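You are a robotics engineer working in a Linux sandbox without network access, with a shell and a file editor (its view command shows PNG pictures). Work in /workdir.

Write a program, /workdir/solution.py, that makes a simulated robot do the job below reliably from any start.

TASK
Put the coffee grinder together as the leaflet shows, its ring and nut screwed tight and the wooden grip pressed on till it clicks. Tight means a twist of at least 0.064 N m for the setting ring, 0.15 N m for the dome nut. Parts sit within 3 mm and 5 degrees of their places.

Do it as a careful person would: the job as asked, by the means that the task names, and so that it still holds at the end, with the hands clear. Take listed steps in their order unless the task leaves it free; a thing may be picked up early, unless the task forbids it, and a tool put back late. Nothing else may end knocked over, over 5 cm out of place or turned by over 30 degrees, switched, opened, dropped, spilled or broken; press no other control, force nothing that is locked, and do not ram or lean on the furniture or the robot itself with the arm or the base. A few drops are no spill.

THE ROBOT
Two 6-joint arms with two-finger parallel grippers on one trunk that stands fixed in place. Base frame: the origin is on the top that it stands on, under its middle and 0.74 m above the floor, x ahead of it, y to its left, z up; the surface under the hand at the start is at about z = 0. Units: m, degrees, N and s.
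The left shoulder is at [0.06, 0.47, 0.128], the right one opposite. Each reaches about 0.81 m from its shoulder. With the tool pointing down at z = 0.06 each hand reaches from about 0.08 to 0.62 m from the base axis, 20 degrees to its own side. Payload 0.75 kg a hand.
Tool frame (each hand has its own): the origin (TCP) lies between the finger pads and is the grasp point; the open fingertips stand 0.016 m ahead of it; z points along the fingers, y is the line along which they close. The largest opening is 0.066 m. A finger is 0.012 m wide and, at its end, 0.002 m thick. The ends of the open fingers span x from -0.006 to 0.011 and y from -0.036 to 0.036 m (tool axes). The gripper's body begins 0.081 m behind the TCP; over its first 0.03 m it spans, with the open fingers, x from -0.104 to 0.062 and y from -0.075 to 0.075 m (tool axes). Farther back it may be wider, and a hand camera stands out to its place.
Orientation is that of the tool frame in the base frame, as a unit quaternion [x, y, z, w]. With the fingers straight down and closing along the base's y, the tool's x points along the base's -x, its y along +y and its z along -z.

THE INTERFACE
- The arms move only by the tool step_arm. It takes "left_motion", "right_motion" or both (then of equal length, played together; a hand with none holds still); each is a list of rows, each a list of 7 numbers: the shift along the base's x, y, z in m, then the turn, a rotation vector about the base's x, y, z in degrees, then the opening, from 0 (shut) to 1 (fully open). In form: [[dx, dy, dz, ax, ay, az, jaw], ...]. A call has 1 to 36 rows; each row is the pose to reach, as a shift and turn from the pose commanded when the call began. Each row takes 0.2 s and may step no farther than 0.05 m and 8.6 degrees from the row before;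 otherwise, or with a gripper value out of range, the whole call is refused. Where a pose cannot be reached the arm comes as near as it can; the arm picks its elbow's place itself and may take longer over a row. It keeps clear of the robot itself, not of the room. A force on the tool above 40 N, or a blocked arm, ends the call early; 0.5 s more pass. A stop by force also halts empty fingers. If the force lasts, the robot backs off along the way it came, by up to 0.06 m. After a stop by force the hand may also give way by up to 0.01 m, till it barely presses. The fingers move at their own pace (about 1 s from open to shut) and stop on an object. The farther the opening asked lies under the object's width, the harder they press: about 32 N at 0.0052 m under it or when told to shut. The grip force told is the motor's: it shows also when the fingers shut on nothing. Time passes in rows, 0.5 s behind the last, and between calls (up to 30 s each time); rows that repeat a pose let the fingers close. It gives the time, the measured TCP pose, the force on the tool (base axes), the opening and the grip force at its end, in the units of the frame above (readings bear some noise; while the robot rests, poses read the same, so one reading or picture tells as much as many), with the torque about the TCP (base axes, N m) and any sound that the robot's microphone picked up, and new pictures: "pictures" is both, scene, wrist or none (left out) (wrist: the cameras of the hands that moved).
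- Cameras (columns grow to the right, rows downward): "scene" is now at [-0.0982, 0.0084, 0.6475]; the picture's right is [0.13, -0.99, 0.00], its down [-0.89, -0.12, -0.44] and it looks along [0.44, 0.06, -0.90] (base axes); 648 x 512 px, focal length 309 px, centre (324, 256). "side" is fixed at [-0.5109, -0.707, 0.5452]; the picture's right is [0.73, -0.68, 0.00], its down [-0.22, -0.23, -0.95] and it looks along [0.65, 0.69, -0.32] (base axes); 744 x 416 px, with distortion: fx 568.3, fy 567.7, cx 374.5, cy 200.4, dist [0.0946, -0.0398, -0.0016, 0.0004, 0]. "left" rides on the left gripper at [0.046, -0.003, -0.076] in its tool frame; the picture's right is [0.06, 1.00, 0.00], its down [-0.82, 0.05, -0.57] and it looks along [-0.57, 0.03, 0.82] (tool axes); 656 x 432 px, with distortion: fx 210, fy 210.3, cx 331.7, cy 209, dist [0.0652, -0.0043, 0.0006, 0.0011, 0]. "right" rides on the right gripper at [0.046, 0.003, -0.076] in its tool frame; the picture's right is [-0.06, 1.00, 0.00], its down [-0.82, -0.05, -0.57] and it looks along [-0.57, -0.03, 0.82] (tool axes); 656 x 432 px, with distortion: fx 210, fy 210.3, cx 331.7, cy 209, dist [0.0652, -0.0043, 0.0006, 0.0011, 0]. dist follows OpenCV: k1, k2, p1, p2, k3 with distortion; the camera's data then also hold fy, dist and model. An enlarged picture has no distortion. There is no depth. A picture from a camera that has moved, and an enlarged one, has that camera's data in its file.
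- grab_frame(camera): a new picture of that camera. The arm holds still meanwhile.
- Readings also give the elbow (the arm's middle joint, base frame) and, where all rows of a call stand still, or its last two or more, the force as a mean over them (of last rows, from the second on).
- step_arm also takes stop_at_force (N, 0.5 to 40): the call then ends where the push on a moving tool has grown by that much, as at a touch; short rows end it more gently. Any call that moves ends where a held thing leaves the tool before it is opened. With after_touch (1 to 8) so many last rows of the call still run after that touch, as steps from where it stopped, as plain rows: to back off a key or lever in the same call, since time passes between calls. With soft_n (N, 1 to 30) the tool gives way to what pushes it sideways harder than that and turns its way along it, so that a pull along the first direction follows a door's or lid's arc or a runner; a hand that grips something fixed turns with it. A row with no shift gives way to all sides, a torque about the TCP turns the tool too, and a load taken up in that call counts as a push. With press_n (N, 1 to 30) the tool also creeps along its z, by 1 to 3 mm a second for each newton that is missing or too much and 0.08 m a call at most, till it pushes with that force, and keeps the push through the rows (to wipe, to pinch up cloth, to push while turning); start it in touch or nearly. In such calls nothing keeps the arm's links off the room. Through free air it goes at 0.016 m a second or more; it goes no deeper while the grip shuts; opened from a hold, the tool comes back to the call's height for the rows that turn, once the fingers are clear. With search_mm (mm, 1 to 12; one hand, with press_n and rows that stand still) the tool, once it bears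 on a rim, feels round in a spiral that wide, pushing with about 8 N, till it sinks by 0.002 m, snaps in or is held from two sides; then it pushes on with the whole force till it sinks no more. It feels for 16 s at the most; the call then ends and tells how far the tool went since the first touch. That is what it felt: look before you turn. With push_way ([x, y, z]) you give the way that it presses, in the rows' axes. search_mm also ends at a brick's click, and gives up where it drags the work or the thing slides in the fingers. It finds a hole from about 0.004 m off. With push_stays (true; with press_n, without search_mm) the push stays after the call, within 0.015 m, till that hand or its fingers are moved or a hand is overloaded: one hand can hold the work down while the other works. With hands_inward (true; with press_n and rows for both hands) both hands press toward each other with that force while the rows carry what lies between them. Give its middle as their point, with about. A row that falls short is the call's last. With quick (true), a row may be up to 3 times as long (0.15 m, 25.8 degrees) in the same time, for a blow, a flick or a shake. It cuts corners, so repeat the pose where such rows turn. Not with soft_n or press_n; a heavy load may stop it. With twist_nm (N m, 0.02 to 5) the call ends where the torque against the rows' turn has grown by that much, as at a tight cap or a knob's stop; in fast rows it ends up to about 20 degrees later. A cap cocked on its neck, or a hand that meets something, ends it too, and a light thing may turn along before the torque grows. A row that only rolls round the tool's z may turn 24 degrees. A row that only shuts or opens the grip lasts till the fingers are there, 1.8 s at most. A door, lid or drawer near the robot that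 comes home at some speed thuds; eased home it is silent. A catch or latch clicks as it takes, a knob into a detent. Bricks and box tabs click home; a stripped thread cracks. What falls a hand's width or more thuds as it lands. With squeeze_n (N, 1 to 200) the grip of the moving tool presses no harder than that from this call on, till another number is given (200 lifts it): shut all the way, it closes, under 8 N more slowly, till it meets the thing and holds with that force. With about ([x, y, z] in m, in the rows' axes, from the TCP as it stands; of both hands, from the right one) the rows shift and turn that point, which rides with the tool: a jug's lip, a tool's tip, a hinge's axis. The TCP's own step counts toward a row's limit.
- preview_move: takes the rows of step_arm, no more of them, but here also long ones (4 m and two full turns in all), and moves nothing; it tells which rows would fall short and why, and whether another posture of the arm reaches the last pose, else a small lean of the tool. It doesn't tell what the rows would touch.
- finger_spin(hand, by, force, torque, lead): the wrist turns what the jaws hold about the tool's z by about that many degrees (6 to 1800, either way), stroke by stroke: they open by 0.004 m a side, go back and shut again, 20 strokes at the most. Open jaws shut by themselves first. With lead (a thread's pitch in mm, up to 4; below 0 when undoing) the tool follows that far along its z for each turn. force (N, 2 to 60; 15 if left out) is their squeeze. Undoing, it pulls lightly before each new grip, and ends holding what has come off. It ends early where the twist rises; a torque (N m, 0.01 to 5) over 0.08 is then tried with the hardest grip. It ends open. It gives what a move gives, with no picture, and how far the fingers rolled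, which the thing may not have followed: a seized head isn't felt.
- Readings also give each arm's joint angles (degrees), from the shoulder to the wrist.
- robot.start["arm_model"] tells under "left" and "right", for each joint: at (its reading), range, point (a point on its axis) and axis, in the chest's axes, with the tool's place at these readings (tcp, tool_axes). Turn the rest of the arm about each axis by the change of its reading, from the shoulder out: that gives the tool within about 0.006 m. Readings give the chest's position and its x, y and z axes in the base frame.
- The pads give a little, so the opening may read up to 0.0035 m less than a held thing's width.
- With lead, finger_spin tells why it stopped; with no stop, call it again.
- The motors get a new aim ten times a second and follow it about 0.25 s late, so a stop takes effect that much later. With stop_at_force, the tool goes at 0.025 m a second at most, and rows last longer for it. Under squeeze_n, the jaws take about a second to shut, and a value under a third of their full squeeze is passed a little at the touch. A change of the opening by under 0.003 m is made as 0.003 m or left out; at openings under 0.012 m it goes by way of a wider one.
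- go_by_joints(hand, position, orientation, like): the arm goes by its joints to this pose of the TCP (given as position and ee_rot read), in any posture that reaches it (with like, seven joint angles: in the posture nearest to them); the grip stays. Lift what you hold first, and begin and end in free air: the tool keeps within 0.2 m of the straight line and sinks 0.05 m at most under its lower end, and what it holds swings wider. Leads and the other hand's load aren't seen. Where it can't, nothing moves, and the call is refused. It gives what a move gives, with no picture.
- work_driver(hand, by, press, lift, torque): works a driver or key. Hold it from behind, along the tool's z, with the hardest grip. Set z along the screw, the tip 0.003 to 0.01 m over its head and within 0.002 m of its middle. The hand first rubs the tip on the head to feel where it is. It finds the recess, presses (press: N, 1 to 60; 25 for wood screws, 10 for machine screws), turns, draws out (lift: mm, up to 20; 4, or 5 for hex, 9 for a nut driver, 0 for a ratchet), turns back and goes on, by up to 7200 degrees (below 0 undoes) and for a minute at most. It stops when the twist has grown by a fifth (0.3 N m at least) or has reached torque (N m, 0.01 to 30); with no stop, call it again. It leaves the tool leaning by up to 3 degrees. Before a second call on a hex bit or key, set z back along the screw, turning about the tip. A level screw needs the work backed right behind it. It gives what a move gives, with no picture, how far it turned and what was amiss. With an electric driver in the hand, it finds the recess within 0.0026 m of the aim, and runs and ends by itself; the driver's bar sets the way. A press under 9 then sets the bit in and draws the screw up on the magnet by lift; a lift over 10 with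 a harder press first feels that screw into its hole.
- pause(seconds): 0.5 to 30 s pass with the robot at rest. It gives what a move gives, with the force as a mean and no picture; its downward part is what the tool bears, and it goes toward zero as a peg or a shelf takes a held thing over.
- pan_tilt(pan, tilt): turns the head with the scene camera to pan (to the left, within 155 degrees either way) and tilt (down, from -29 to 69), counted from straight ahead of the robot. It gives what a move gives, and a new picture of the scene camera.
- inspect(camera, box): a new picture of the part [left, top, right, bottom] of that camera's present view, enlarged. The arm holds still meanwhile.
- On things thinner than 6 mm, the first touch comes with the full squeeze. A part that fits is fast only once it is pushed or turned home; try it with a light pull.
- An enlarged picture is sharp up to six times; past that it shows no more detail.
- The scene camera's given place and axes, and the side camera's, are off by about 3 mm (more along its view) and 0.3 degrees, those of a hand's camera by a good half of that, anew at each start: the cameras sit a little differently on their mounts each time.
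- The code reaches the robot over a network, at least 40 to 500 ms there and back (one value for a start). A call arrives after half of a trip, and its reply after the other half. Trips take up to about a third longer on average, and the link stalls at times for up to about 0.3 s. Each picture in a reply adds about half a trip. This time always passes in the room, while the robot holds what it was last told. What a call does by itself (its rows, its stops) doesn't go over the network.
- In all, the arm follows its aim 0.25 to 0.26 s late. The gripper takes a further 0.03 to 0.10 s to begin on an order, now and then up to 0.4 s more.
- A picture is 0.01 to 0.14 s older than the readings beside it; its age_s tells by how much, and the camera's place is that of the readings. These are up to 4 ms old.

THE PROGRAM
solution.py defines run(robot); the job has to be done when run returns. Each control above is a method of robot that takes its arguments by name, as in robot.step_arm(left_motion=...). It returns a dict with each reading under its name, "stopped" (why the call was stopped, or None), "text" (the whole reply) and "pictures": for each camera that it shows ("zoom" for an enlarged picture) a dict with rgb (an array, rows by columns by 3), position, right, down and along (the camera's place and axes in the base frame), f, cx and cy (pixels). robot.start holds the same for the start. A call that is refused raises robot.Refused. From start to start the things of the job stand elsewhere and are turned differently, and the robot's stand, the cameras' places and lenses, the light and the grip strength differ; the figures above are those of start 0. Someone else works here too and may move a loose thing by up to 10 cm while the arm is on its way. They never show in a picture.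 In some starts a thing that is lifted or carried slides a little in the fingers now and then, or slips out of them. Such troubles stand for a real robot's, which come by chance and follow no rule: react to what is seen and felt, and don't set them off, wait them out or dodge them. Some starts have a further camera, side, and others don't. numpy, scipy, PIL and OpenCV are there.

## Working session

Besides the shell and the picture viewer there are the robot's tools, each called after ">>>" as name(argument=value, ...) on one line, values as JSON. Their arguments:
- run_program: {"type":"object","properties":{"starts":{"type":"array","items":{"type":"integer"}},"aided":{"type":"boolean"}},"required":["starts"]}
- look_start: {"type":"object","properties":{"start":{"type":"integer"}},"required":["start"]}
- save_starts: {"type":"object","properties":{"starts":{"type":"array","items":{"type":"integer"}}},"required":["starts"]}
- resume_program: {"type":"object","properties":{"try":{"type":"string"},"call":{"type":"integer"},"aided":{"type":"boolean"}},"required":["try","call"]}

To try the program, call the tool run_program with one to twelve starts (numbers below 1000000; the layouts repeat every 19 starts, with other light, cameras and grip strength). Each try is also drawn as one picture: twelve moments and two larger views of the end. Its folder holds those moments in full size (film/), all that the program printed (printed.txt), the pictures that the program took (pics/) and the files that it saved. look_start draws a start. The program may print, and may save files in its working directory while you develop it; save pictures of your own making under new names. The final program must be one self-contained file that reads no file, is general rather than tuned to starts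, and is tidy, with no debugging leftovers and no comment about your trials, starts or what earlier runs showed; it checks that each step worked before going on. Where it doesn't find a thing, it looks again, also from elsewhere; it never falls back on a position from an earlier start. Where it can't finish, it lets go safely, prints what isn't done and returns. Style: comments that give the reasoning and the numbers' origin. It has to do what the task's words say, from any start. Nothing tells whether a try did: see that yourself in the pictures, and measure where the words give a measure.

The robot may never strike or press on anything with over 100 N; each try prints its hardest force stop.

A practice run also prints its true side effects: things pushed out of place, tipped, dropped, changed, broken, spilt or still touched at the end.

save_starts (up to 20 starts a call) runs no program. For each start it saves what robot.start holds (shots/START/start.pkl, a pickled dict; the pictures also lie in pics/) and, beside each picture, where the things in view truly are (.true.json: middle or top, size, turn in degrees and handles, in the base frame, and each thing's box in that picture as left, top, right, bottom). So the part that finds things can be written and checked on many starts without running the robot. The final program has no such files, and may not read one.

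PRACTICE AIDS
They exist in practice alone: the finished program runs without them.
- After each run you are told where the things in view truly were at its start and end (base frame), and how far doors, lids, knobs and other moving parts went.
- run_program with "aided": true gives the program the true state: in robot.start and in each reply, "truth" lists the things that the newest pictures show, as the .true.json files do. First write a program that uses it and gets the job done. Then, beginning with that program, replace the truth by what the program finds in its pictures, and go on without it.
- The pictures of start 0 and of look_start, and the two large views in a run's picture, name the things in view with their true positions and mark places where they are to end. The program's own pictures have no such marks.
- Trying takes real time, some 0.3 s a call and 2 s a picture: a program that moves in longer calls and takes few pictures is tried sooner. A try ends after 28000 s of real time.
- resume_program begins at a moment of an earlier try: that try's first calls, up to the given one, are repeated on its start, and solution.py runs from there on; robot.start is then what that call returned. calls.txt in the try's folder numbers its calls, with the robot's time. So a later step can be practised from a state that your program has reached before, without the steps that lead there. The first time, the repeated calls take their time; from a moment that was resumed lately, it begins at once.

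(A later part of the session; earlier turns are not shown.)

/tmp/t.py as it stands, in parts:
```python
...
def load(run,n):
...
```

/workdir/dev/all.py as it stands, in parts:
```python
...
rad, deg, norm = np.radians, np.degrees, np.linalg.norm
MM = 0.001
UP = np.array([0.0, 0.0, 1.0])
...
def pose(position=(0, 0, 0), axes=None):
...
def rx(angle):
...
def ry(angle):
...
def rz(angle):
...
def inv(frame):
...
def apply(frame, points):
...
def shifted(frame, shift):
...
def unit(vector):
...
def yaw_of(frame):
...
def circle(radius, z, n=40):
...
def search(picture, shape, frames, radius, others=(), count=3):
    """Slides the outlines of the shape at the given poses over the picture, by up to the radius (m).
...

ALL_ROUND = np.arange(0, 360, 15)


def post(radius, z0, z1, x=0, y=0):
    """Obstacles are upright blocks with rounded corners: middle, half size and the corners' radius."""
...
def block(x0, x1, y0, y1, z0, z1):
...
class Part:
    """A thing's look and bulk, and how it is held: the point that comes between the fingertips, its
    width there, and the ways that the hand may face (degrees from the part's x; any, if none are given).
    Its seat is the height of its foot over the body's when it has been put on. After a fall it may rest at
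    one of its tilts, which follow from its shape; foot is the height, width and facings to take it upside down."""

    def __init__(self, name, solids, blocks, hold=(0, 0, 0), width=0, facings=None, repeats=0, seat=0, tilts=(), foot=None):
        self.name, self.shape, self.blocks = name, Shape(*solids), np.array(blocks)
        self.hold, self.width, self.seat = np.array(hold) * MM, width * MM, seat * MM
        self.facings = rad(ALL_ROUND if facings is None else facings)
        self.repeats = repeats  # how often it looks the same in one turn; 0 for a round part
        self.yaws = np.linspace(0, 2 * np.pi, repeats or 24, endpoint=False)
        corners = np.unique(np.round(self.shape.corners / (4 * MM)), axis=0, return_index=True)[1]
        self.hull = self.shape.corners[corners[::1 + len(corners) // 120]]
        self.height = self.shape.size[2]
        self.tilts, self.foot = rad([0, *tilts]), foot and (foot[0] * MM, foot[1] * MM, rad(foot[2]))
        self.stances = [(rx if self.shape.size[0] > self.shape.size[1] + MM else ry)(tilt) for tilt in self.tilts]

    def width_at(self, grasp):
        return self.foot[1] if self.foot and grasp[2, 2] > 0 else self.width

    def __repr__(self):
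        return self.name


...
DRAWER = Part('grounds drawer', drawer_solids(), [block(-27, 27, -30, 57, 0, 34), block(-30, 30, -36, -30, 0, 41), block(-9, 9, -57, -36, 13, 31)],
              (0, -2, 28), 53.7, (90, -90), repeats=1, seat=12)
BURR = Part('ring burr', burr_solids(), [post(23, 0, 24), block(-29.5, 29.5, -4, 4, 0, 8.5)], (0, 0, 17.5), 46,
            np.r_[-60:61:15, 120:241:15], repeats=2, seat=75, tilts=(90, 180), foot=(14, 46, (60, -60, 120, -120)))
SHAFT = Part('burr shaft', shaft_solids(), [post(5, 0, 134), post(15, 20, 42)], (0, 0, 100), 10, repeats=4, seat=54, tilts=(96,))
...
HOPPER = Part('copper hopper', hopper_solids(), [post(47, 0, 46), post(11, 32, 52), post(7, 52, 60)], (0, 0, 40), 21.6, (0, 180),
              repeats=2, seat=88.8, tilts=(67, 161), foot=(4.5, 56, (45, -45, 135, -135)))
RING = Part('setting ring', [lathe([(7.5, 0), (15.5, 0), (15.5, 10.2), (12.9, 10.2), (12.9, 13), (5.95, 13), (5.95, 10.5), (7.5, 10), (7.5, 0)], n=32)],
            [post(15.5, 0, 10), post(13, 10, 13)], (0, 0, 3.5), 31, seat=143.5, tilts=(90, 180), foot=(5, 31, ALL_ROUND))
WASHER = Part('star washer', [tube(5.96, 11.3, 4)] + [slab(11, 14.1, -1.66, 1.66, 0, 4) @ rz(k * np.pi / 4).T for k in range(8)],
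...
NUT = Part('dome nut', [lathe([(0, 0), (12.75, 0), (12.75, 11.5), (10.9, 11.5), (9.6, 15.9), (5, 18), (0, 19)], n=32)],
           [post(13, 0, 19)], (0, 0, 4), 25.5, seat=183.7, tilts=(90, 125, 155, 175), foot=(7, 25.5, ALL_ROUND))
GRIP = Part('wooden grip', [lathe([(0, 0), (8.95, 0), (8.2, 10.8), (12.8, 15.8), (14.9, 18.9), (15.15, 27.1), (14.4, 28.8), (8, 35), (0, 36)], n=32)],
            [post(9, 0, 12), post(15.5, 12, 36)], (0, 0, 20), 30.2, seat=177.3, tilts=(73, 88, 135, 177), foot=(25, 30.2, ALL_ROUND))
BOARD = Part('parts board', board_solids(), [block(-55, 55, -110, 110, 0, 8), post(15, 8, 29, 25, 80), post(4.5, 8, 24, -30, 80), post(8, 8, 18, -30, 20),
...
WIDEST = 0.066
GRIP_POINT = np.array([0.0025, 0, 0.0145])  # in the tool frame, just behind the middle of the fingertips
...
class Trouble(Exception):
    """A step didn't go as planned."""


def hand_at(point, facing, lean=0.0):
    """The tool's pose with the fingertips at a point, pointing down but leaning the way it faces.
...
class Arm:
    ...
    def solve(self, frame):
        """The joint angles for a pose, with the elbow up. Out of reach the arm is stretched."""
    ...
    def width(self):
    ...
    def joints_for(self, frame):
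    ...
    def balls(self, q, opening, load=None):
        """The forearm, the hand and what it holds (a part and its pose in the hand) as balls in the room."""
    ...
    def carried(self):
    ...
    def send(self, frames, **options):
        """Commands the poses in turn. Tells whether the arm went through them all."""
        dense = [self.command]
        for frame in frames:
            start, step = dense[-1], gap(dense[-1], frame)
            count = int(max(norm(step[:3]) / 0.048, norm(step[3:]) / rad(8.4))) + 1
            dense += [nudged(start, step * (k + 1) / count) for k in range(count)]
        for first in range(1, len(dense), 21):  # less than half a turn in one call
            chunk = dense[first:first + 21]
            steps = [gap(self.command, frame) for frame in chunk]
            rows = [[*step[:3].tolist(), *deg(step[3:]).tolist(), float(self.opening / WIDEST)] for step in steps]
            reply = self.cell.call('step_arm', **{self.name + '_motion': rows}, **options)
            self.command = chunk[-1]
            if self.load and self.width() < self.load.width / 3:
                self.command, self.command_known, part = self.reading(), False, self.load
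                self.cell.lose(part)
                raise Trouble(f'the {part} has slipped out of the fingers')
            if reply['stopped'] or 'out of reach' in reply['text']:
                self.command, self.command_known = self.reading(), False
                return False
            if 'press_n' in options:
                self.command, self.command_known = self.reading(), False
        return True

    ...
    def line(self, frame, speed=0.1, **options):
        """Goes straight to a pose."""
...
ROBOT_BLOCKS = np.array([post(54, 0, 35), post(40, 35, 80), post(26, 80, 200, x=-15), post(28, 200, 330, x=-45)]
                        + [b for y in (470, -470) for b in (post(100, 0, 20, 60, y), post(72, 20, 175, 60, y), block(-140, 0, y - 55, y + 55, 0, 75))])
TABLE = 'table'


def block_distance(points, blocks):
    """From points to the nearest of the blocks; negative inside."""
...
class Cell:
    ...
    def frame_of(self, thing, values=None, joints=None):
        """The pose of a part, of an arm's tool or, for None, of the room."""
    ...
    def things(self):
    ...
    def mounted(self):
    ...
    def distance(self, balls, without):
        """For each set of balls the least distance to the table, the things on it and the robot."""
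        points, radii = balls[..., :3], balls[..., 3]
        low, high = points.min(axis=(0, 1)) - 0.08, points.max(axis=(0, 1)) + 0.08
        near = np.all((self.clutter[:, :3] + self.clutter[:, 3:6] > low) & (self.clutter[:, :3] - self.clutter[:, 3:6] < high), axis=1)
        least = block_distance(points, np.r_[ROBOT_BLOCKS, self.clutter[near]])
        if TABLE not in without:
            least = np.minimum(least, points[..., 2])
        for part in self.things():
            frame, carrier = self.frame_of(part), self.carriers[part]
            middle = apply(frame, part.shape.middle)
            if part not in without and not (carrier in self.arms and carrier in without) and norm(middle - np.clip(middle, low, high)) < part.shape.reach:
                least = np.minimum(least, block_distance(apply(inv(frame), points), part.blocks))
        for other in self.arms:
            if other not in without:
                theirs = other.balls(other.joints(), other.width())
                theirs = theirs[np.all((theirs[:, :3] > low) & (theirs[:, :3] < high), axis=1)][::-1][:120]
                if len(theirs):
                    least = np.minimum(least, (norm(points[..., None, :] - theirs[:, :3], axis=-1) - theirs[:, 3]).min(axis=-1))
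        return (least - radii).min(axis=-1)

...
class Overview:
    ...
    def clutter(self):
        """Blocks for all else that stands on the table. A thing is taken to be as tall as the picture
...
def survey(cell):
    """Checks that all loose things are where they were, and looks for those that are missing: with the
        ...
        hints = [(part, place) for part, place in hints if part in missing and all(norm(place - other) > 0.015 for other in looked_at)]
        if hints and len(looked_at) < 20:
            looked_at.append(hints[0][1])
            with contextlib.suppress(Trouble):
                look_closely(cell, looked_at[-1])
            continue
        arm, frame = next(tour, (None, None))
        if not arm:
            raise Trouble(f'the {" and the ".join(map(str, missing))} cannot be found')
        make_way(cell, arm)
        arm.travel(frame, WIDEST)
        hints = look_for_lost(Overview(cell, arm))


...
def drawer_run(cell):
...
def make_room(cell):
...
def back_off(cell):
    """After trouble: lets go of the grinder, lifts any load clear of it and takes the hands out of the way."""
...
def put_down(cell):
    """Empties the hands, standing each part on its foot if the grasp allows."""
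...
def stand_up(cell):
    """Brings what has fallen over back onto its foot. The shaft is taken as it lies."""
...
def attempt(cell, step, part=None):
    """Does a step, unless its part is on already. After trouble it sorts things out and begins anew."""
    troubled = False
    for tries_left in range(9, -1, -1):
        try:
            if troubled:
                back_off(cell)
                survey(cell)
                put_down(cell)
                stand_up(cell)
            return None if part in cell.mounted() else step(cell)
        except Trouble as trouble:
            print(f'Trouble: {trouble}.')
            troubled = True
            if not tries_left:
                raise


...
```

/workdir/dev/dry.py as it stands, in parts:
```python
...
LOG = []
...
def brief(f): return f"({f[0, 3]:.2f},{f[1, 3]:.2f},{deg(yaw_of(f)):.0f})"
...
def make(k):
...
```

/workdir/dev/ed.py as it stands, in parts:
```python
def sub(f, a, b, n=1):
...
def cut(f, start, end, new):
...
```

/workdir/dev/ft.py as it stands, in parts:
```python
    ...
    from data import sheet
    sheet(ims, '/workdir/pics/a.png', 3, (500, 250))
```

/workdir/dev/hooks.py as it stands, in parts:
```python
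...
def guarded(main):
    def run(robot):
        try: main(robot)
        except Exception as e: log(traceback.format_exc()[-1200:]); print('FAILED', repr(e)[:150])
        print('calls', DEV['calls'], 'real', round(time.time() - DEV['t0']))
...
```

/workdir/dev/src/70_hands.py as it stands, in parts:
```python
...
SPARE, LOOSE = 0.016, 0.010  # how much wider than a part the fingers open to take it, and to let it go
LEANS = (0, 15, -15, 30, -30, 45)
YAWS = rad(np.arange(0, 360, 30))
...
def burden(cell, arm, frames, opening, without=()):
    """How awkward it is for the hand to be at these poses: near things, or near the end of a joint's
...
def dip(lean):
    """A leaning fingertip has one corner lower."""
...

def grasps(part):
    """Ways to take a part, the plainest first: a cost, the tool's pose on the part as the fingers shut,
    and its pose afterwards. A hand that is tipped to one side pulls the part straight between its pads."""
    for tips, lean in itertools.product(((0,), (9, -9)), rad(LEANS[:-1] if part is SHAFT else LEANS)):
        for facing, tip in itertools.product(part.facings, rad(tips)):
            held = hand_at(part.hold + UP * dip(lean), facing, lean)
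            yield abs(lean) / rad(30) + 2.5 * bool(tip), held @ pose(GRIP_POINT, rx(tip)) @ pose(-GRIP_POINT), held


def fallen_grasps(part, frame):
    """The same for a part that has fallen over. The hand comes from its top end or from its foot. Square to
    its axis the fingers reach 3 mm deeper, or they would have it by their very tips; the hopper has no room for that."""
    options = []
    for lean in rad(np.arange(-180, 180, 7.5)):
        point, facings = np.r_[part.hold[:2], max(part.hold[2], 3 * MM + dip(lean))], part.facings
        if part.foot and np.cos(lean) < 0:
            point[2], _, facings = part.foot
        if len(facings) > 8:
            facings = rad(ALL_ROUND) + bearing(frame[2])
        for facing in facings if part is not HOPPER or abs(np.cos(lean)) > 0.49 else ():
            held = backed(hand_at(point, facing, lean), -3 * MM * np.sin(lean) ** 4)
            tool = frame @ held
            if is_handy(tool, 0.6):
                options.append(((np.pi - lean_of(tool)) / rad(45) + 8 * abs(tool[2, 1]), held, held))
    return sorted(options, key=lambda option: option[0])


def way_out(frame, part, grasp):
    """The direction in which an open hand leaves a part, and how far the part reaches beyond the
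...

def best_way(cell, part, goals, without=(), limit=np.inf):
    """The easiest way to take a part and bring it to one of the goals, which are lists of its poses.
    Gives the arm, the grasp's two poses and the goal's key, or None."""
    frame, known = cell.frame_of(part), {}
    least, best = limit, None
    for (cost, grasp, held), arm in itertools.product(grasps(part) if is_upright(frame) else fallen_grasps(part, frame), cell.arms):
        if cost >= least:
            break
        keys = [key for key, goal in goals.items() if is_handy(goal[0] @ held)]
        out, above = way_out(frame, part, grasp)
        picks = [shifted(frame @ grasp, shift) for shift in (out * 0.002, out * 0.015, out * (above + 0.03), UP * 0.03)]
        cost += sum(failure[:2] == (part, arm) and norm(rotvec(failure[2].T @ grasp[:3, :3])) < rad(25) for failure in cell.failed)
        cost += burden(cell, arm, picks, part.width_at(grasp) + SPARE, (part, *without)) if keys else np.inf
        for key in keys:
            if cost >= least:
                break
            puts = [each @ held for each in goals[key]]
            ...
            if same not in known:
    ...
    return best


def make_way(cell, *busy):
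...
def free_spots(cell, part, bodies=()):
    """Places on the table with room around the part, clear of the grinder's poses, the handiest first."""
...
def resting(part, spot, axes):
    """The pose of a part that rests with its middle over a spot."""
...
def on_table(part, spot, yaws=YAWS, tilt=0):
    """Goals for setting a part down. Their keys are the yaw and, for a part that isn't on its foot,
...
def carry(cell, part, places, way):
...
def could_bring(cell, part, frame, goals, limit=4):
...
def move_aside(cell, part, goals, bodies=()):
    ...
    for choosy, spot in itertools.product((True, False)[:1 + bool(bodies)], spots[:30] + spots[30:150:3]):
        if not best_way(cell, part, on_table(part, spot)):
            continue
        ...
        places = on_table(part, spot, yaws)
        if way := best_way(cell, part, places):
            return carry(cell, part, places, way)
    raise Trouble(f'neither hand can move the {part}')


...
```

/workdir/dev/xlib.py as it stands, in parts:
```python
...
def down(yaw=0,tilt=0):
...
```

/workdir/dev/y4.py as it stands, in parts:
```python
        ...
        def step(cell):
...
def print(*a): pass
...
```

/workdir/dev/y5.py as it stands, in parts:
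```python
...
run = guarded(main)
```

```bash
cd /workdir/dev; python3 - <<'E'
import pickle,re,collections
D=pickle.load(open('../runs/030_start10/prev.pkl','rb'))+pickle.load(open('../runs/030_start16/prev.pkl','rb'))
print(len(D))
for d in D[:4]+D[100:103]: print(len(d['frames']), d['text'][:600],'\n')
c=collections.Counter(re.sub(r'[-\d.]+','#',d['text'])[:110] for d in D)
for k,v in c.most_common(12): print(v,k)
E
```

```text
584
32 left hand would fall short: row 15, 16, 17, 18, 19, 20, 21, 22, 23, 24, 25, 26, 27, 28, 29, 30, 31, 32 (row 15: the arm would meet the robot's body; short by 0.005 m and 0.0 degrees; no clear posture reaches the last pose from here) 

26 every row is in reach 

36 left hand would fall short: row 19, 20, 21, 22, 23, 24, 25, 26, 27, 28, 29, 30, 31, 32, 33, 34, 35, 36 (row 19: the arm would meet the robot's body; short by 0.006 m and 0.0 degrees; no clear posture reaches the last pose from here) 

36 left hand would fall short: row 21, 22, 23, 24, 25, 26, 27, 28, 29, 30, 31, 32, 33, 34, 35, 36 (row 21: the arm would meet the robot's body; short by 0.005 m and 0.0 degrees; no clear posture reaches the last pose from here) 

19 left hand would fall short: row 1, 2, 3, 4, 5, 6, 7, 8, 9, 10, 11, 12, 13, 14, 15, 16, 17, 18, 19 (row 1: the arm would meet the robot's body; short by 0.036 m and 7.0 degrees; no clear posture reaches the last pose from here; it does with the tool turned by [-25.0, 16.0, 0.0] degrees about the base axes) 

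36 left hand would fall short: row 30, 31, 32, 33, 34, 35, 36 (row 30: the arm would meet the robot's body; short by 0.005 m and 0.0 degrees; no clear posture reaches the last pose from here) 

36 every row is in reach 

272 every row is in reach
34 left hand would fall short: row #, #, #, #, #, #, #, #, #, #, #, #, #, #, #, #, #, #, #, #, #, #, #, #, #, #, 
25 left hand would fall short: row #, #, #, #, #, #, #, #, #, #, # (row #: the arm would meet the robot's body; s
21 left hand would fall short: row #, #, #, #, #, #, #, #, #, #, #, # (row #: the arm would meet the robot's body
18 left hand would fall short: row #, #, #, #, #, #, #, #, #, #, #, #, # (row #: the arm would meet the robot's b
18 left hand would fall short: row #, #, #, #, #, #, #, #, #, #, #, #, #, # (row #: the arm would meet the robot'
18 left hand would fall short: row #, #, #, #, #, #, #, #, #, # (row #: the arm would meet the robot's body; shor
15 left hand would fall short: row #, #, #, #, #, #, # (row #: the arm would meet the robot's body; short by # m 
14 left hand would fall short: row #, #, #, #, #, #, #, #, # (row #: the arm would meet the robot's body; short b
13 left hand would fall short: row #, #, #, #, # (row #: the arm would meet the robot's body; short by # m and # 
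13 left hand would fall short: row #, #, #, #, #, #, #, #, #, #, #, #, #, #, # (row #: the arm would meet the rob
12 left hand would fall short: row #, # (row #: the arm would meet the robot's body; short by # m and # degrees; 
```

```bash
cd /workdir/dev; cat > g1.py <<'E'
from dry import *
import re
D=pickle.load(open('../runs/030_start10/prev.pkl','rb'))+pickle.load(open('../runs/030_start16/prev.pkl','rb'))
cell=make(10); L=cell.left
S=[]  # (frame, opening, free?, mast, first)
why=collections.Counter()
for d in D:
    m=re.search(r'\(row (\d+): ([^;]*); short by ([\d.]+) m',d['text'])
    n=len(d['frames']); d['hit']=None
    if m:
        why[m[2]]+=1
        if 'body' not in m[2] or int(m[1])<3: d['skip']=1; continue
        d['hit']=int(m[1])-1; d['short']=float(m[3])
if __name__=='__main__':
  print(why)
  for mast in (0,1):
    rows=[]
    for d in D:
        if d['mast']!=mast or d.get('skip'): continue
        k=d['hit']; f=d['frames'][k if k else -1]
        if k: f=shifted(f,unit((d['frames'][k-1]-f)[:3,3])*d['short'])
        q=L.solve(f); b=L.balls(q,d['opening']); dist=block_distance(b[:,:3],ROBOT_BLOCKS)-b[:,3]; i=dist.argmin()
        rows.append((bool(k),dist[i]*1000,deg(q[2]),deg(q[4]),apply(f,GRIP_POINT)[2]*1000,d['opening']*1000,*(apply(inv(f),b[i,:3])*1000),b[i,2]*1000))
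    R=np.array(rows); print('mast',mast)
    H=R[R[:,0]>0]; print('hit: my distance pct',np.percentile(H[:,1],[0,5,25,50,75,95,100]), 'free',np.percentile(R[R[:,0]==0][:,1],[0,5,25,50]))
    H=H[np.argsort(-H[:,1])]; print(H[::max(1,len(H)//32),1:].round(0).astype(int))
E
python3 g1.py
```

```text
Counter({"the arm would meet the robot's body": 311, "the arm can't take that pose from this posture": 1})
mast 0
hit: my distance pct [-34.4 -22.6  -2.5  12.2  26.9  56.6 153. ] free [-40.5 -19.5  -1.6  25.8]
[[ 153  114   85  160   40   23   51  -48  226]
 [  87  137   68   10   40  -20  -63  -96  104]
 [  53  153   38   20   66   42  -67  -76   97]
 [  44  140   80   60   66    9   34   16   62]
 [  40  142   84   60   20  -25  -41  -48  123]
 [  36  147   68   30   66   20  -63  -96  121]
 [  34  159   30   10   20  -85  -10 -100   65]
 [  31  146   73   20   20    2  -17    2   29]
 [  30  146   66   20   40   10  -23   10   28]
 [  27  143   81   60   66   46    0  -84  167]
 [  25  146   72   60   66   46    0  -84  166]
 [  23  150   54   10   40   20  -63  -96  121]
 [  22  152   49   20   66  -20  -63  -96  130]
 [  20  163   36   10   66  -85  -10 -100   29]
 [  19  152   58   10   40   46    0  -84  116]
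 [  17  149   65   30   40   20   63  -96  134]
 [  15  150   66   20   20  -20  -63  -96  127]
 [  14  159   44   30   40   20   63  -96  132]
 [  13  159   42   20   40   20   63  -96  122]
 [  12  165   21   30   40    0    0 -165  187]
 [  11  153   52   10   40   20   63  -96  121]
 [   9  156   45   10   40   20  -63  -96  112]
 [   7  154   50   20   40   20  -63  -96  130]
 [   5  152   65   30   40  -20   63  -96  137]
 [   5  155   50   20   40  -20  -63  -96  121]
 [   1  157   47   20   40   20   63  -96  122]
 [  -1  149   67   60   40   20  -63  -96  171]
 [  -2  158   53   20   40   46    0  -84  119]
 [  -4  156   56   60   66   42  -67  -76  137]
 [  -5  153   65   60   40   20   63  -96  170]
 [  -7  152   63   60   40   20  -63  -96  162]
 [  -8  159   53   20   66   46    0  -84  118]
 [ -11  156   58   60   40   20  -63  -96  162]
 [ -14  155   51   20   20  -85  -10 -100  134]
 [ -20  169   61   60   66    0    0 -165  189]
 [ -24  153   65   60   66  -85   10 -100  175]
 [ -33  174   32   20   66    0    0 -200  173]]
mast 1
hit: my distance pct [-3.8 -3.7 -3.7 -3.6 -3.6 -3.5 -3.5] free [ 2.6  9.3 57.5 73.1]
[[ -3 116  48  20  40   9  20  16  23]
 [ -4  92  73  20  66   9 -33  16  23]]
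```

```bash
cd /workdir/dev; cat > g2.py <<'E'
from g1 import *
from scipy.optimize import least_squares
B=[]
for d in D:
    if d['mast'] or d.get('skip'): continue
    k=d['hit']; f=d['frames'][k if k else -1]
    if k: f=shifted(f,unit((d['frames'][k-1]-f)[:3,3])*d['short'])
    q=L.solve(f); b=L.balls(q,d['opening'])[:-6]; B.append((bool(k),q,b,f,d['opening']))
hit=np.array([b[0] for b in B]); P=np.array([b[2] for b in B]); Q=np.array([b[1] for b in B])
def seg(P,a,b):
    ab=(b-a)[:,None]; t=np.clip(np.sum((P-a[:,None])*ab,-1)/np.sum(ab*ab,-1),0,1); return norm(P-a[:,None]-t[...,None]*ab,axis=-1)
sh=np.tile(L.shoulder,(len(B),1)); side=np.array([rz(-q[0])@[0,1,0] for q in Q]); upper=np.array([rz(-q[0])@ry(q[1])@[0,0,1] for q in Q]); fwd=np.array([rz(-q[0])@ry(q[1])@[1,0,0] for q in Q])
n=P.shape[1]; grp=np.r_[np.zeros(n-14-7-4),np.ones(14),np.full(7,2),3,4,4,4].astype(int)
def parts(x):
    X=P[...,:3]; r=P[...,3]+np.r_[0,x[8:12]][grp]*MM
    return np.array([block_distance(X,post(x[0],0,x[1],60,470)[None]),block_distance(X,post(x[2],0,x[3],60,470)[None]),seg(X,sh-side*x[4]*MM,sh+side*x[4]*MM)-x[5]*MM,seg(X,sh+fwd*x[7]*MM,sh+fwd*x[7]*MM+0.3*upper)-x[6]*MM, block_distance(X,block(-x[12],0,470-x[13],470+x[13],0,x[14])[None])])-r
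def res(x):
    d=parts(x).min(axis=(0,2))*1000
    return np.r_[np.where(hit,d,np.minimum(d,0)),(x-x0)*0.02]
best=None
for s in range(6):
    rng=np.random.default_rng(s)
    x0=np.array([115,35,80,100,30,50,45,0,0,0,0,0,140,60,80.]); r=least_squares(res,x0+rng.normal(0,10,15)*(s>0),loss='soft_l1',f_scale=3,diff_step=None,max_nfev=40)
    print(r.x.round(0),round(r.cost))
    if best is None or r.cost<best.cost: best=r
e=res(best.x)[:len(B)]; print('hit',np.percentile(e[hit],[0,5,25,50,75,95,100]),'free',np.percentile(e[~hit],[0,5,25]))
p=parts(best.x); print(collections.Counter((int(p[:,i].min(axis=1).argmin()),int(grp[p[:,i].min(axis=0).argmin()])) for i in np.flatnonzero(hit)))
for i in np.argsort(-np.abs(e))[:14]: print(round(e[i]),hit[i],deg(Q[i]).round(0),(apply(B[i][3],GRIP_POINT)*1000).round(0),B[i][4],p[:,i].min(axis=1)*1000,grp[p[:,i].min(axis=0).argmin()])
E
time python3 g2.py
```

```text
[120.  60. 104.  93.  78.  32.  -9. 190.  -3.  -9.  -9. -29. 140.  60.  80.] 2315
[120.  60. 105.  93. -48.  34.  -8. 184.  -5.  -7.  -6. -30. 140.  60.  80.] 2408
[120.  60. 106.  93.  83.  27.  -7. 177.  -6.  -8.  -8. -32. 140.  60.  80.] 2613
[246.   7. 109.  91.  22.  41.  -1. 123.  -9. -11.  -9. -33. 140.  60.  80.] 3357
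[114.  14. 109.  92.  48.  35.  -7. 169.  -5.  -5.  -6. -31. 140.  60.  80.] 2856
[246.   7. 108.  92.  23.  40.  -1. 145. -10.  -6.  -9. -38. 140.  60.  80.] 2791
hit [-20.6  -8.5  -2.6   0.2   3.   12.9  43.2] free [-6.4 -3.2  0. ]
Counter({(0, 0): 90, (3, 4): 57, (1, 0): 55, (1, 1): 15, (3, 1): 7, (0, 1): 5, (2, 0): 5, (3, 0): 5, (1, 3): 5, (0, 2): 4, (0, 3): 3, (3, 2): 3, (2, 1): 1})
43 True [ -66.  -10.  105.   22.  106. -132.] [226. 653. 220.] 0.066 [185.1 168.8 196.   43.2 262.3] 0
42 True [-66. -11. 114.  13.  85.  55.] [212. 690. 160.] 0.04 [160.8 157.  204.3  42.3 253.6] 1
42 True [ -66.   19.  121.   31.   77. -152.] [256. 646.  10.] 0.04 [107.6 121.9 193.8  41.6 217.1] 1
27 True [-65. -43. 141.  24.  62. -53.] [216. 630. 160.] 0.04 [131.9 118.2 111.4  27.  194.3] 1
-21 True [   8.  -43.  169.   53.   61. -113.] [141. 309.  60.] 0.066 [ 17.2  -8.4 -20.6  67.3  73.2] 1
18 True [-66. -10. 118.   7. 102.  13.] [160. 628. 160.] 0.066 [114.   96.4 142.7  17.6 179.4] 0
17 True [ -40.    5.  144.   34.   69. -156.] [236. 475.  10.] 0.02 [ 20.8  17.5  87.9  32.1 161.6] 1
17 True [ -66.   -4.  139.   23.   68. -147.] [202. 601.  30.] 0.066 [ 27.9  33.3 102.8  17.  146.9] 1
17 True [ -65.   10.  137.   39.   68. -150.] [253. 594.  10.] 0.04 [ 57.1  59.8 128.5  16.7 169.9] 1
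-16 True [ 75.  -8. 145.  -7.  73.  -9.] [114. 364.  30.] 0.066 [-16.3  -0.2  76.8   3.8  78.7] 0
16 True [ -66.  -16.  147.   14.   59. -136.] [169. 608.  30.] 0.04 [ 18.9  19.7  77.4  15.8 121.3] 4
16 True [-13.   5. 145. -36.  67. 155.] [171. 616.  10.] 0.04 [ 15.7  16.7  85.8  30.8 159.7] 0
-15 True [-65. -22. 152.   4.  65.  11.] [121. 570.  30.] 0.04 [-14.9   1.1  53.7   6.5  81.2] 0
-15 True [ 65.  -7. 146.  -2.  70.  -2.] [112. 373.  20.] 0.066 [-14.6   1.6  75.3   4.   89.1] 0
real	1m29.691s
user	1m18.485s
sys	0m11.304s
```

```bash
cd /workdir/dev; cat > g3.py <<'E'
from g1 import *
import cv2
B=[]
for d in D:
    if d['mast'] or d.get('skip'): continue
    k=d['hit']; f=d['frames'][k if k else -1]
    if k: f=shifted(f,unit((d['frames'][k-1]-f)[:3,3])*d['short'])
    q=L.solve(f); b=L.balls(q,d['opening'])[:-6]; B.append((bool(k),q,b,f,d['opening']))
# picture: radius vs height of all hand balls (inner envelope)
im=np.full((1000,1500,3),255,np.uint8)
for j,(lo,hi) in enumerate(((-100,-30),(-30,100))):
  for h,q,b,f,o in B:
    if not lo<deg(q[0])<hi: continue
    r=np.hypot(b[:,0]-0.06,b[:,1]-0.47)
    for rr,z,ra in zip(r,b[:,2],b[:,3]):
        if rr<0.3: cv2.circle(im,(int(j*750+rr*2500),int(980-z*2500)),max(1,int(ra*2500)),(200,200,200),-1)
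  for x in range(0,300,20): cv2.line(im,(j*750+int(x*2.5),0),(j*750+int(x*2.5),999),(255,150,150)); cv2.putText(im,str(x),(j*750+int(x*2.5),995),0,0.35,(0,0,0))
  for z in range(0,400,20): cv2.line(im,(0,980-int(z*2.5)),(1499,980-int(z*2.5)),(255,150,150)); cv2.putText(im,str(z),(j*750,980-int(z*2.5)),0,0.35,(0,0,0))
cv2.imwrite('/workdir/pics/a.png',im)
Q=deg(np.array([b[1] for b in B])); hit=np.array([b[0] for b in B])
print(np.histogram(Q[hit,2],np.arange(100,185,5))); print(np.histogram(Q[~hit,2],np.arange(100,185,5))[0])
E
python3 g3.py
```

```text
(array([ 1,  1,  1,  2,  1,  2,  4, 10, 24, 54, 91, 47, 11,  4,  2,  0]), array([100, 105, 110, 115, 120, 125, 130, 135, 140, 145, 150, 155, 160, 165, 170, 175, 180]))
[ 0  1  0  0 19 25 14 50 14 35 12  2  6  0  0  0]
```

View /workdir/pics/a.png

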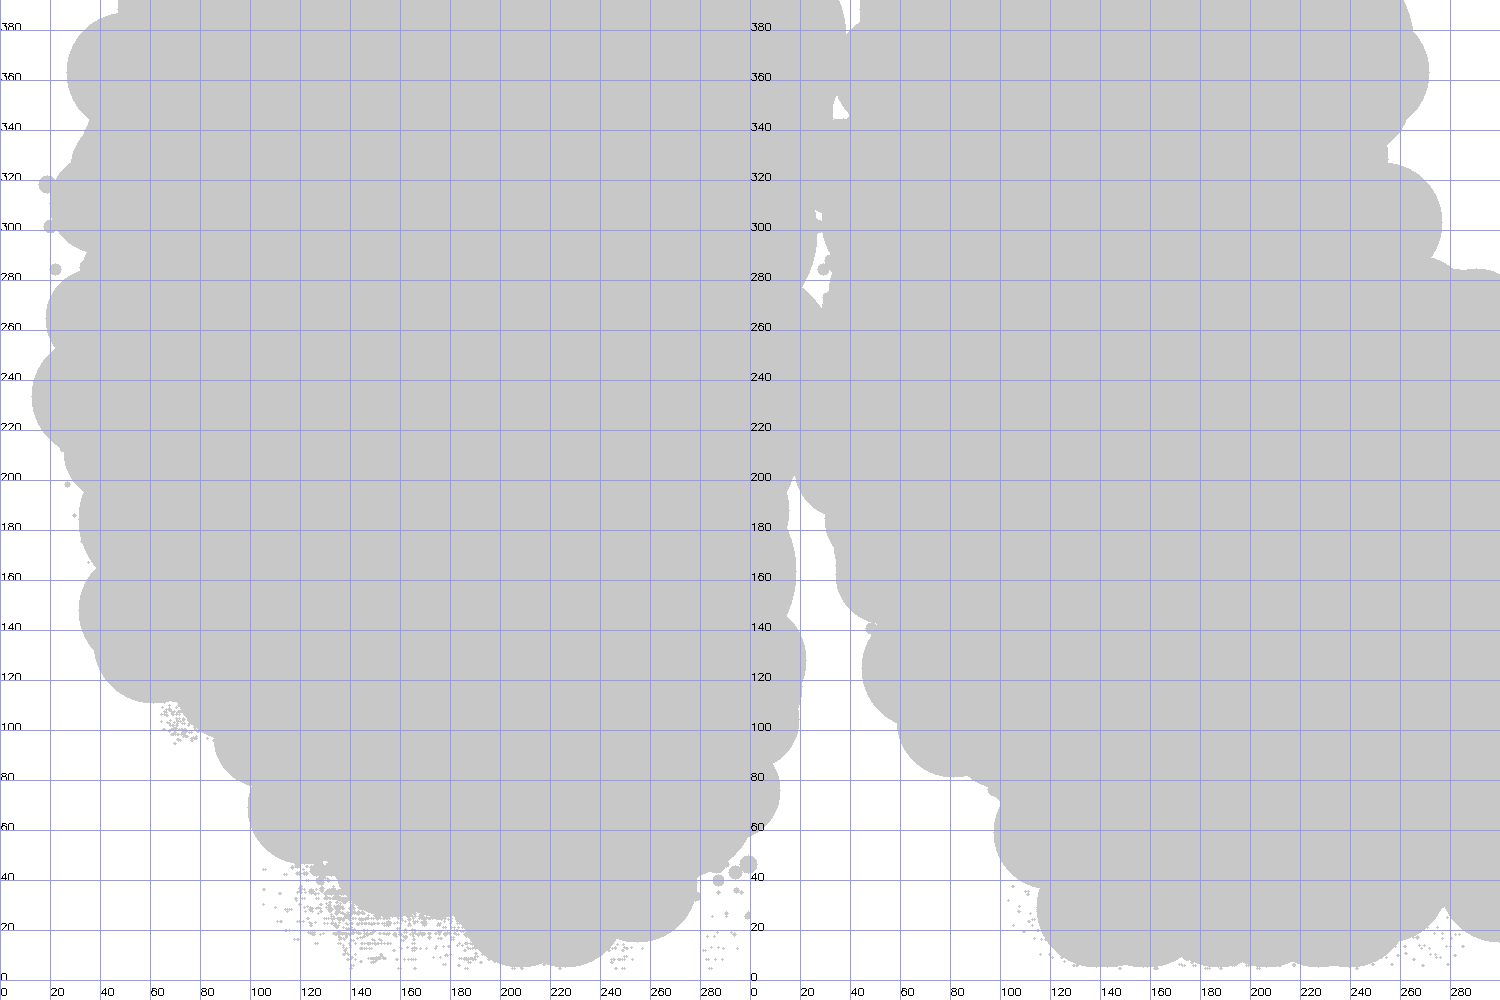

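```bash
cd /workdir/dev; cp -r src src_old_5; cat ed.py; cat > e7.py <<'E'
from ed import *
sub('30_parts', '''    one of its tilts, which follow from its shape; foot is the height, width and facings to take it upside down."""

    def __init__(self, name, solids, blocks, hold=(0, 0, 0), width=0, facings=None, repeats=0, seat=0, tilts=(), foot=None):
''', '''    one of its tilts, which follow from its shape. Foot is how it is held upside down, and edges are
    holds off its middle, for when a hand has no room for the usual one."""

    def __init__(self, name, solids, blocks, hold=(0, 0, 0), width=0, facings=ALL_ROUND, repeats=0, seat=0, tilts=(), foot=None, edges=()):
''')
sub('30_parts', '''        self.hold, self.width, self.seat = np.array(hold) * MM, width * MM, seat * MM
        self.facings = rad(ALL_ROUND if facings is None else facings)
''', '''        self.holds = [Hold(np.array(each[0]) * MM, each[1] * MM, rad(each[2])) for each in ((hold, width, facings), foot or (hold, width, facings), *edges)]
        (self.hold, self.width, self.facings), self.foot, *self.edges = self.holds
        self.seat = seat * MM
''')
sub('30_parts', '''        self.tilts, self.foot = rad([0, *tilts]), foot and (foot[0] * MM, foot[1] * MM, rad(foot[2]))
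''', '''        self.tilts = rad([0, *tilts])
''')
sub('30_parts', '''        return self.foot[1] if self.foot and grasp[2, 2] > 0 else self.width
''', '''        return min(self.holds, key=lambda hold: norm(hold.point - apply(grasp, GRIP_POINT))).width
''')
sub('30_parts', '''ALL_ROUND = np.arange(0, 360, 15)
''', '''ALL_ROUND = np.arange(0, 360, 15)
Hold = collections.namedtuple('Hold', 'point width facings')
''')
sub('30_parts', "(0, -2, 28), 53.7, (90, -90), repeats=1, seat=12)", "(0, -2, 28), 53.7, (90, -90), repeats=1, seat=12, edges=[((x, -30.8, 28.5), 10.8, (0, 180)) for x in (-15, 15)])")
sub('30_parts', "foot=(14, 46,", "foot=((0, 0, 14), 46,"); sub('30_parts', "foot=(4.5, 56,", "foot=((0, 0, 4.5), 56,"); sub('30_parts', "foot=(5, 31,", "foot=((0, 0, 5), 31,")
sub('30_parts', "foot=(7, 25.5,", "foot=((0, 0, 7), 25.5,"); sub('30_parts', "foot=(25, 30.2,", "foot=((0, 0, 25), 30.2,")
sub('50_arm', "self.width() < self.load.width / 3:", "self.width() < self.load.width_at(inv(self.carried()[1])) / 3:")
sub('50_arm', '''    """A step didn't go as planned."""
''', '''    """A step didn't go as planned. Its patience is how often the same trouble is worth another try."""
    patience = 3


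class Missing(Trouble):
    """A thing isn't seen from anywhere."""
    patience = 1
''')
sub('60_cell', "TABLE = 'table'\n", """# The robot's guard keeps a hand farther from the arms' feet than their bulk does (mapped with preview_move).
GUARDED = np.array([b for y in (470, -470) for b in (post(120, 0, 60, 60, y), post(104, 60, 93, 60, y))])
TABLE = 'table'
""")
sub('60_cell', "np.r_[ROBOT_BLOCKS, self.clutter[near]]", "np.r_[ROBOT_BLOCKS, GUARDED, self.clutter[near]]")
cut('70_hands', 'def grasps(part):', 'def fallen_grasps', '''def grasps(part, edges=False):
    """Ways to take a part, the plainest first: a cost, the tool's pose on the part as the fingers shut,
    and its pose afterwards. A hand that is tipped to one side pulls the part straight between its pads."""
    options = []
    for hold, tip in [(part.holds[0], tip) for tip in rad([0, 9, -9])] + [(hold, 0) for hold in part.edges * edges]:
        for lean, facing in itertools.product(rad(LEANS[:-1] if part is SHAFT else LEANS), hold.facings):
            held = hand_at(hold.point + UP * dip(lean), facing, lean)
            cost = abs(lean) / rad(30) + 2.5 * bool(tip) + 2 * (hold is not part.holds[0])
            options.append((cost, held @ pose(GRIP_POINT, rx(tip)) @ pose(-GRIP_POINT), held))
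    return sorted(options, key=lambda option: option[0])


''')
sub('70_hands', '''        point, facings = np.r_[part.hold[:2], max(part.hold[2], 3 * MM + dip(lean))], part.facings
        if part.foot and np.cos(lean) < 0:
            point[2], _, facings = part.foot
''', '''        point, _, facings = part.holds[int(np.cos(lean) < 0)]
        point = np.r_[point[:2], max(point[2], 3 * MM + dip(lean))]
''')
sub('70_hands', "def best_way(cell, part, goals, without=(), limit=np.inf):", "def best_way(cell, part, goals, without=(), limit=np.inf, edges=False):")
sub('70_hands', "itertools.product(grasps(part) if is_upright", "itertools.product(grasps(part, edges) if is_upright")
sub('70_hands', "if not best_way(cell, part, on_table(part, spot)):", "if not best_way(cell, part, on_table(part, spot), edges=True):")
sub('70_hands', '''        if way := best_way(cell, part, places):
            return carry(cell, part, places, way)
    raise Trouble(f'neither hand can move''', '''        if way := best_way(cell, part, places, edges=True):
            return carry(cell, part, places, way)
    raise Trouble(f'neither hand can move''')
sub('70_hands', "cost += sum(failure[:2]", "cost += 1.5 * sum(failure[:2]")
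sub('75_find', "raise Trouble(f'the {\" and the \".join(map(str, missing))} cannot be found')", "raise Missing(f'the {\" and the \".join(map(str, missing))} cannot be found')")
cut('90_run', "    troubled = False\n", "def run(robot)", '''    troubles = []
    while True:
        try:
            if troubles:
                back_off(cell)
                survey(cell)
                put_down(cell)
                stand_up(cell)
            return None if part in cell.mounted() else step(cell)
        except Trouble as trouble:
            print(f'Trouble: {trouble}.')
            troubles.append(str(trouble))
            if troubles.count(troubles[-1]) > trouble.patience or len(troubles) > 11:
                raise


''')
E
python3 e7.py; (python3 dry.py 0 3 13 17 9 12 5 > d1.txt 2>&1 &  python3 dry.py 7 2 11 14 15 18 > d2.txt 2>&1; wait); cat d1.txt d2.txt | cut -c1-420
```

```text
def sub(f, a, b, n=1):
    f = f if '.' in f else f + '.py'
    p = '/workdir/dev/' + ('src/' + f if f[0].isdigit() else f); s = open(p).read(); assert s.count(a) >= 1, (f, a); open(p, 'w').write(s.replace(a, b) if n == 0 else s.replace(a, b, n))
def cut(f, start, end, new):
    f = f if '.' in f else f + '.py'
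    p = '/workdir/dev/' + ('src/' + f if f[0].isdigit() else f); s = open(p).read(); i = s.index(start); j = s.index(end, i + 1) if end else len(s); open(p, 'w').write(s[:i] + new + s[j:])
0 (0.35,0.11,-63) body:l0 DRAG(0.33,0.07,-43) drawer:l-15 burr:l-15 shaft:r30 spring:r30 hopper:l30 ring:l-15 washer:l15 spacer:r45 crank:l30 nut:l0 pr0.0 grip:r15 pr0.0 SPINnut SPINnut | 525s cpu 17
3 (0.22,0.13,-86) body:l0 DRAG(0.21,0.11,-166) drawer:l0 ASIDE(0.20,0.30,-150) drawer:l30 burr:l-30 shaft:r30 spring:r30 hopper:l0 ring:l0 washer:r30 spacer:r45 crank:r-30 nut:r30 pr0.0 grip:l-15 pr0.0 SPINnut | 541s cpu 24
13 (0.33,0.20,119) body:l0 DRAG(0.21,0.15,99) drawer:l45/ burr:l0 shaft:l15 spring:l0 hopper:l0 ring:l0 washer:l0 spacer:l15 crank:r30 nut:l30 pr0.1 grip:r30 pr0.1 SPINnut | 501s cpu 19
17 (0.40,0.33,-29) burr:l-15 ASIDE(0.08,0.18,0) hopper:l0 ASIDE(0.14,0.28,-60) ring:r-15 ASIDE(0.10,-0.12,90) body:l0 DRAG(0.21,0.09,-9) TROUBLE neither hand can move the grounds drawer | 108s cpu 86
9 (0.32,0.08,-84) body:l0 DRAG(0.33,0.09,-124) drawer:l-15 burr:l0 shaft:r30 spring:r30 hopper:l0 ring:l30 washer:l30 spacer:r30 crank:l15 nut:r30 pr0.1 grip:l15 pr0.1 SPINnut | 528s cpu 12
12 (0.20,0.16,-178) body:l0 DRAG(0.21,0.13,-178) drawer:l-15 burr:l0 shaft:r30 spring:l0 hopper:l0 ring:l15 washer:l45 spacer:l0 crank:r15 ASIDE(0.14,-0.02,-60) crank:r-30 nut:l-15 pr0.0 grip:l0 pr0.0 SPINnut | 522s cpu 18
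5 (0.32,0.03,-7) body:l0 DRAG(0.23,0.03,153) drawer:l-15 burr:l-15 shaft:r15 spring:r15 hopper:l0 ring:r-30 washer:r15 spacer:r15 crank:r0 nut:l0 pr0.0 grip:l30 pr0.0 SPINnut | 567s cpu 16
7 (0.26,0.13,-19) body:l0 DRAG(0.21,0.13,1) drawer:l-15 burr:l0 shaft:r30 spring:l0 hopper:l30 ring:l0 washer:l45 spacer:l0 crank:r-30/ nut:r45 pr0.0 grip:r15 pr0.0 SPINnut SPINnut | 519s cpu 14
2 (0.28,0.04,-51) body:l0 DRAG(0.27,0.05,-151) drawer:l15 burr:l0 shaft:r15 spring:r15 hopper:l0 ring:r-30 washer:r15 spacer:l0 crank:r-15 nut:r15 pr0.1 grip:r15 pr0.1 SPINnut | 536s cpu 15
11 (0.29,0.05,8) body:l0 DRAG(0.31,0.07,-132) drawer:l15/ burr:l0 shaft:r30 spring:r30 hopper:l-15 ring:l0 washer:r30 spacer:l15 crank:l-30 nut:r30 pr0.0 grip:r15 pr0.0 SPINnut | 520s cpu 17
14 (0.18,0.10,118) ring:l0 ASIDE(0.36,-0.02,180) body:l0 DRAG(0.21,0.09,118) drawer:l-15 burr:l0 shaft:r30 spring:l0 hopper:l0 ring:l0 washer:l15 spacer:l15 crank:l45 nut:l0 pr0.0 grip:l0 pr0.0 SPINnut | 496s cpu 12
15 (0.20,0.21,178) spring:l-15 ASIDE(0.14,0.02,-150) ring:r15 ASIDE(0.28,-0.04,-120) body:l0 DRAG(0.21,0.13,178) drawer:l30 burr:l0 shaft:r30 spring:l-15 hopper:l15 ring:l0 washer:l15 spacer:l-15 crank:l15/ nut:l-15 pr0.0 grip:l0 pr0.0 SPINnut | 538s cpu 31
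18 (0.31,0.08,34) body:l0 DRAG(0.29,0.05,-146) drawer:l30/ burr:l0 shaft:r30 spring:r30 hopper:l15 ring:l0 washer:r15 spacer:r30 crank:r15 nut:r30 pr0.0 grip:r30 pr0.0 SPINnut | 524s cpu 23
```

```bash
cd /workdir/dev; cat > d7.py <<'E'
from dry import *
cell = make(17); make_way(cell)
f = cell.frame_of(DRAWER); print(f[:3,3], deg(yaw_of(f)))
for cost, grasp, held in grasps(DRAWER, True):
    arm = cell.left; out, above = way_out(f, DRAWER, grasp)
    picks = [shifted(f @ grasp, shift) for shift in (out * 0.002, out * 0.015, out * (above + 0.03), UP * 0.03)]
    b = burden(cell, arm, picks, DRAWER.width_at(grasp) + SPARE, (DRAWER,))
    balls = arm.balls(arm.joints_for(picks[0]), min(WIDEST, DRAWER.width_at(grasp) + SPARE))
    d = block_distance(balls[:, :3], np.r_[ROBOT_BLOCKS, GUARDED]) - balls[:, 3]
    if cost < 2.5 or DRAWER.width_at(grasp) < 0.02: print(round(cost, 1), round(DRAWER.width_at(grasp) * 1000), round(b, 1), deg(arm.joints_for(picks[0])).round(), round(d.min() * 1000), (apply(inv(picks[0]), balls[d.argmin(), :3]) * 1000).round())
E
python3 d7.py
```

```text
[0.2 0.4 0. ] -10.0
0.0 54 inf [ 17. -29. 155.  -0.  54.  97.] -15 [-19.  58. -34.]
0.0 54 inf [ 19. -29. 155.   0.  54. -81.] -15 [ 18. -58. -34.]
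0.5 54 inf [ 37. -24. 153. -16.  59. 126.] -11 [-7. 40.  2.]
0.5 54 inf [  -2.  -28.  155.   18.   57. -112.] -15 [ 18. -58. -34.]
0.5 54 inf [ -4. -27. 155.  17.  57.  66.] -15 [ -1.  58. -34.]
0.5 54 inf [ 38. -23. 153. -15.  59. -53.] -13 [ 18. -58. -34.]
1.0 54 inf [ 50. -14. 150. -24.  67. 145.] -10 [-7. 40.  2.]
1.0 54 inf [ -19.  -19.  154.   29.   64. -137.] -18 [ 23. -64. -48.]
1.0 54 inf [-21. -18. 154.  29.  64.  42.] -16 [-10.  45.  -8.]
1.0 54 inf [ 51. -13. 149. -24.  66. -34.] -10 [ 11. -40.   2.]
1.5 54 inf [ 59.  -2. 146. -29.  75. 156.] -10 [ 2. 45. -8.]
1.5 54 inf [ -31.   -7.  152.   34.   72. -153.] -17 [ 13. -45.  -8.]
2.0 11 0.9 [ 30. -30. 156.  -0.  55.  20.] 4 [ 15.  31. -20.]
2.0 11 inf [  31.  -32.  156.    0.   55. -159.] -35 [ -85.  -10. -100.]
2.0 11 0.0 [ 27. -24. 151.  -0.  53.  17.] 22 [ 46.   0. -84.]
2.0 11 inf [  27.  -25.  152.    0.   53. -163.] -10 [ -85.  -10. -100.]
2.5 11 inf [ 42. -45. 163. -10.  49.  38.] -12 [ 46.   0. -84.]
2.5 11 inf [  25.  -18.  148.    4.   65. -167.] -8 [ -85.  -10. -100.]
2.5 11 0.0 [ 25. -17. 147.   4.  64.  12.] 11 [13. 26. -8.]
2.5 11 inf [  44.  -46.  164.  -11.   50. -140.] -51 [ -85.  -10. -100.]
2.5 11 inf [ 34. -36. 160.  -9.  43.  30.] 0 [ 46.   0. -84.]
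2.5 11 inf [  23.  -12.  143.    4.   64. -169.] 20 [ -85.  -10. -100.]
2.5 11 0.0 [ 23. -11. 142.   4.  64.  11.] 40 [13. 26. -8.]
2.5 11 inf [  35.  -37.  161.   -9.   43. -148.] -32 [ -85.  -10. -100.]
3.0 11 inf [ 70. -56. 171. -32.  54.  77.] -33 [  -0.   -0. -130.]
3.0 11 inf [  22.   -5.  140.    6.   75. -171.] 14 [ -1. -14.  16.]
3.0 11 0.1 [ 22.  -4. 140.   6.  74.   8.] 13 [ 9. 14. 16.]
3.0 11 inf [ 74. -56. 171. -33.  55. -99.] -56 [ -85.  -10. -100.]
3.0 11 inf [ 51. -47. 168. -31.  39.  61.] -19 [ 46.   0. -84.]
3.0 11 inf [  21.   -1.  134.    5.   76. -172.] 43 [ -2. -14.  16.]
3.0 11 inf [ 20.   1. 134.   5.  75.   8.] 42 [ 9. 14. 16.]
3.0 11 inf [  53.  -48.  169.  -32.   40. -116.] -47 [ -75.    0. -135.]
3.5 11 inf [118. -48. 176. -44.  75. 129.] -54 [   0.    0. -130.]
3.5 11 inf [  20.    7.  133.    7.   84. -174.] 15 [ -1. -14.  16.]
3.5 11 inf [ 85. -49. 176. -57.  54. 110.] -51 [  -0.    0. -165.]
3.5 11 inf [  19.   11.  127.    6.   87. -174.] 44 [ -2. -14.  16.]
```

```bash
cd /workdir/dev; cat > d7.py <<'E'
from dry import *
import dry
cell = make(17); make_way(cell); make_room(cell); print(' '.join(LOG))
for p in cell.things(): print(p, brief(cell.frame_of(p)), end='; ')
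spots = free_spots(cell, DRAWER); print(len(spots), np.array(spots[:12])[:, :2].round(2).tolist())
goals = drawer_run(cell)
for spot in spots[:10]:
    w = best_way(cell, DRAWER, on_table(DRAWER, spot), edges=True)
    good = [yaw for yaw in YAWS if could_bring(cell, DRAWER, resting(DRAWER, spot, rz(yaw)), goals)]
    print(spot.round(2).tolist(), w and (w[0], w[2]), deg(good))
for (lean, _, grasp), arm in itertools.product(grasps(DRAWER), cell.arms):
    b = burden(cell, arm, [each @ grasp for each in goals['in']], WIDEST, (DRAWER,))
    if b < np.inf: print(arm, lean, round(b, 1))
E
python3 d7.py
```

```text
burr:l-15 ASIDE(0.08,0.18,0) hopper:l0 ASIDE(0.14,0.28,-60) ring:r-15 ASIDE(0.10,-0.12,90) body:l0 DRAG(0.21,0.09,-9)
grinder body (0.22,0.09,-9); grounds drawer (0.20,0.42,-10); ring burr (0.08,0.18,-0); burr shaft (0.37,-0.20,-112); spring (0.33,0.02,-45); copper hopper (0.14,0.28,-60); star washer (0.33,-0.12,-112); spacer (0.36,-0.02,-92); crank (0.32,-0.23,173); setting ring (0.10,-0.12,90); dome nut (0.39,0.02,3); wooden grip (0.51,0.14,-50); parts board (0.30,-0.14,-112); 92 [[0.3, 0.26], [0.3, 0.28], [0.3, 0.32], [0.3, 0.3], [0.3, 0.34], [0.28, 0.36], [0.3, 0.36], [0.28, 0.38], [0.3, 0.38], [0.28, 0.4], [0.3, 0.4], [0.26, 0.38]]
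[0.3, 0.26, 0.0] (left hand, (np.float64(5.235987755982989), 0)) []
[0.3, 0.28, 0.0] (left hand, (np.float64(5.759586531581287), 0)) []
[0.3, 0.32, 0.0] (left hand, (np.float64(5.759586531581287), 0)) []
[0.3, 0.3, 0.0] (left hand, (np.float64(5.759586531581287), 0)) []
[0.3, 0.34, 0.0] (left hand, (np.float64(5.759586531581287), 0)) []
[0.28, 0.36, 0.0] (left hand, (np.float64(5.759586531581287), 0)) []
[0.3, 0.36, 0.0] (left hand, (np.float64(5.759586531581287), 0)) []
[0.28, 0.38, 0.0] (left hand, (np.float64(5.759586531581287), 0)) []
[0.3, 0.38, 0.0] (left hand, (np.float64(5.759586531581287), 0)) []
[0.28, 0.4, 0.0] (left hand, (np.float64(5.759586531581287), 0)) []
right hand 0.5 0.9
right hand 1.0 0.2
right hand 1.5 1.2
right hand 3.0 0.9
right hand 3.0 0.9
right hand 3.5 0.2
right hand 3.5 0.2
right hand 4.0 1.2
right hand 4.0 1.2
```

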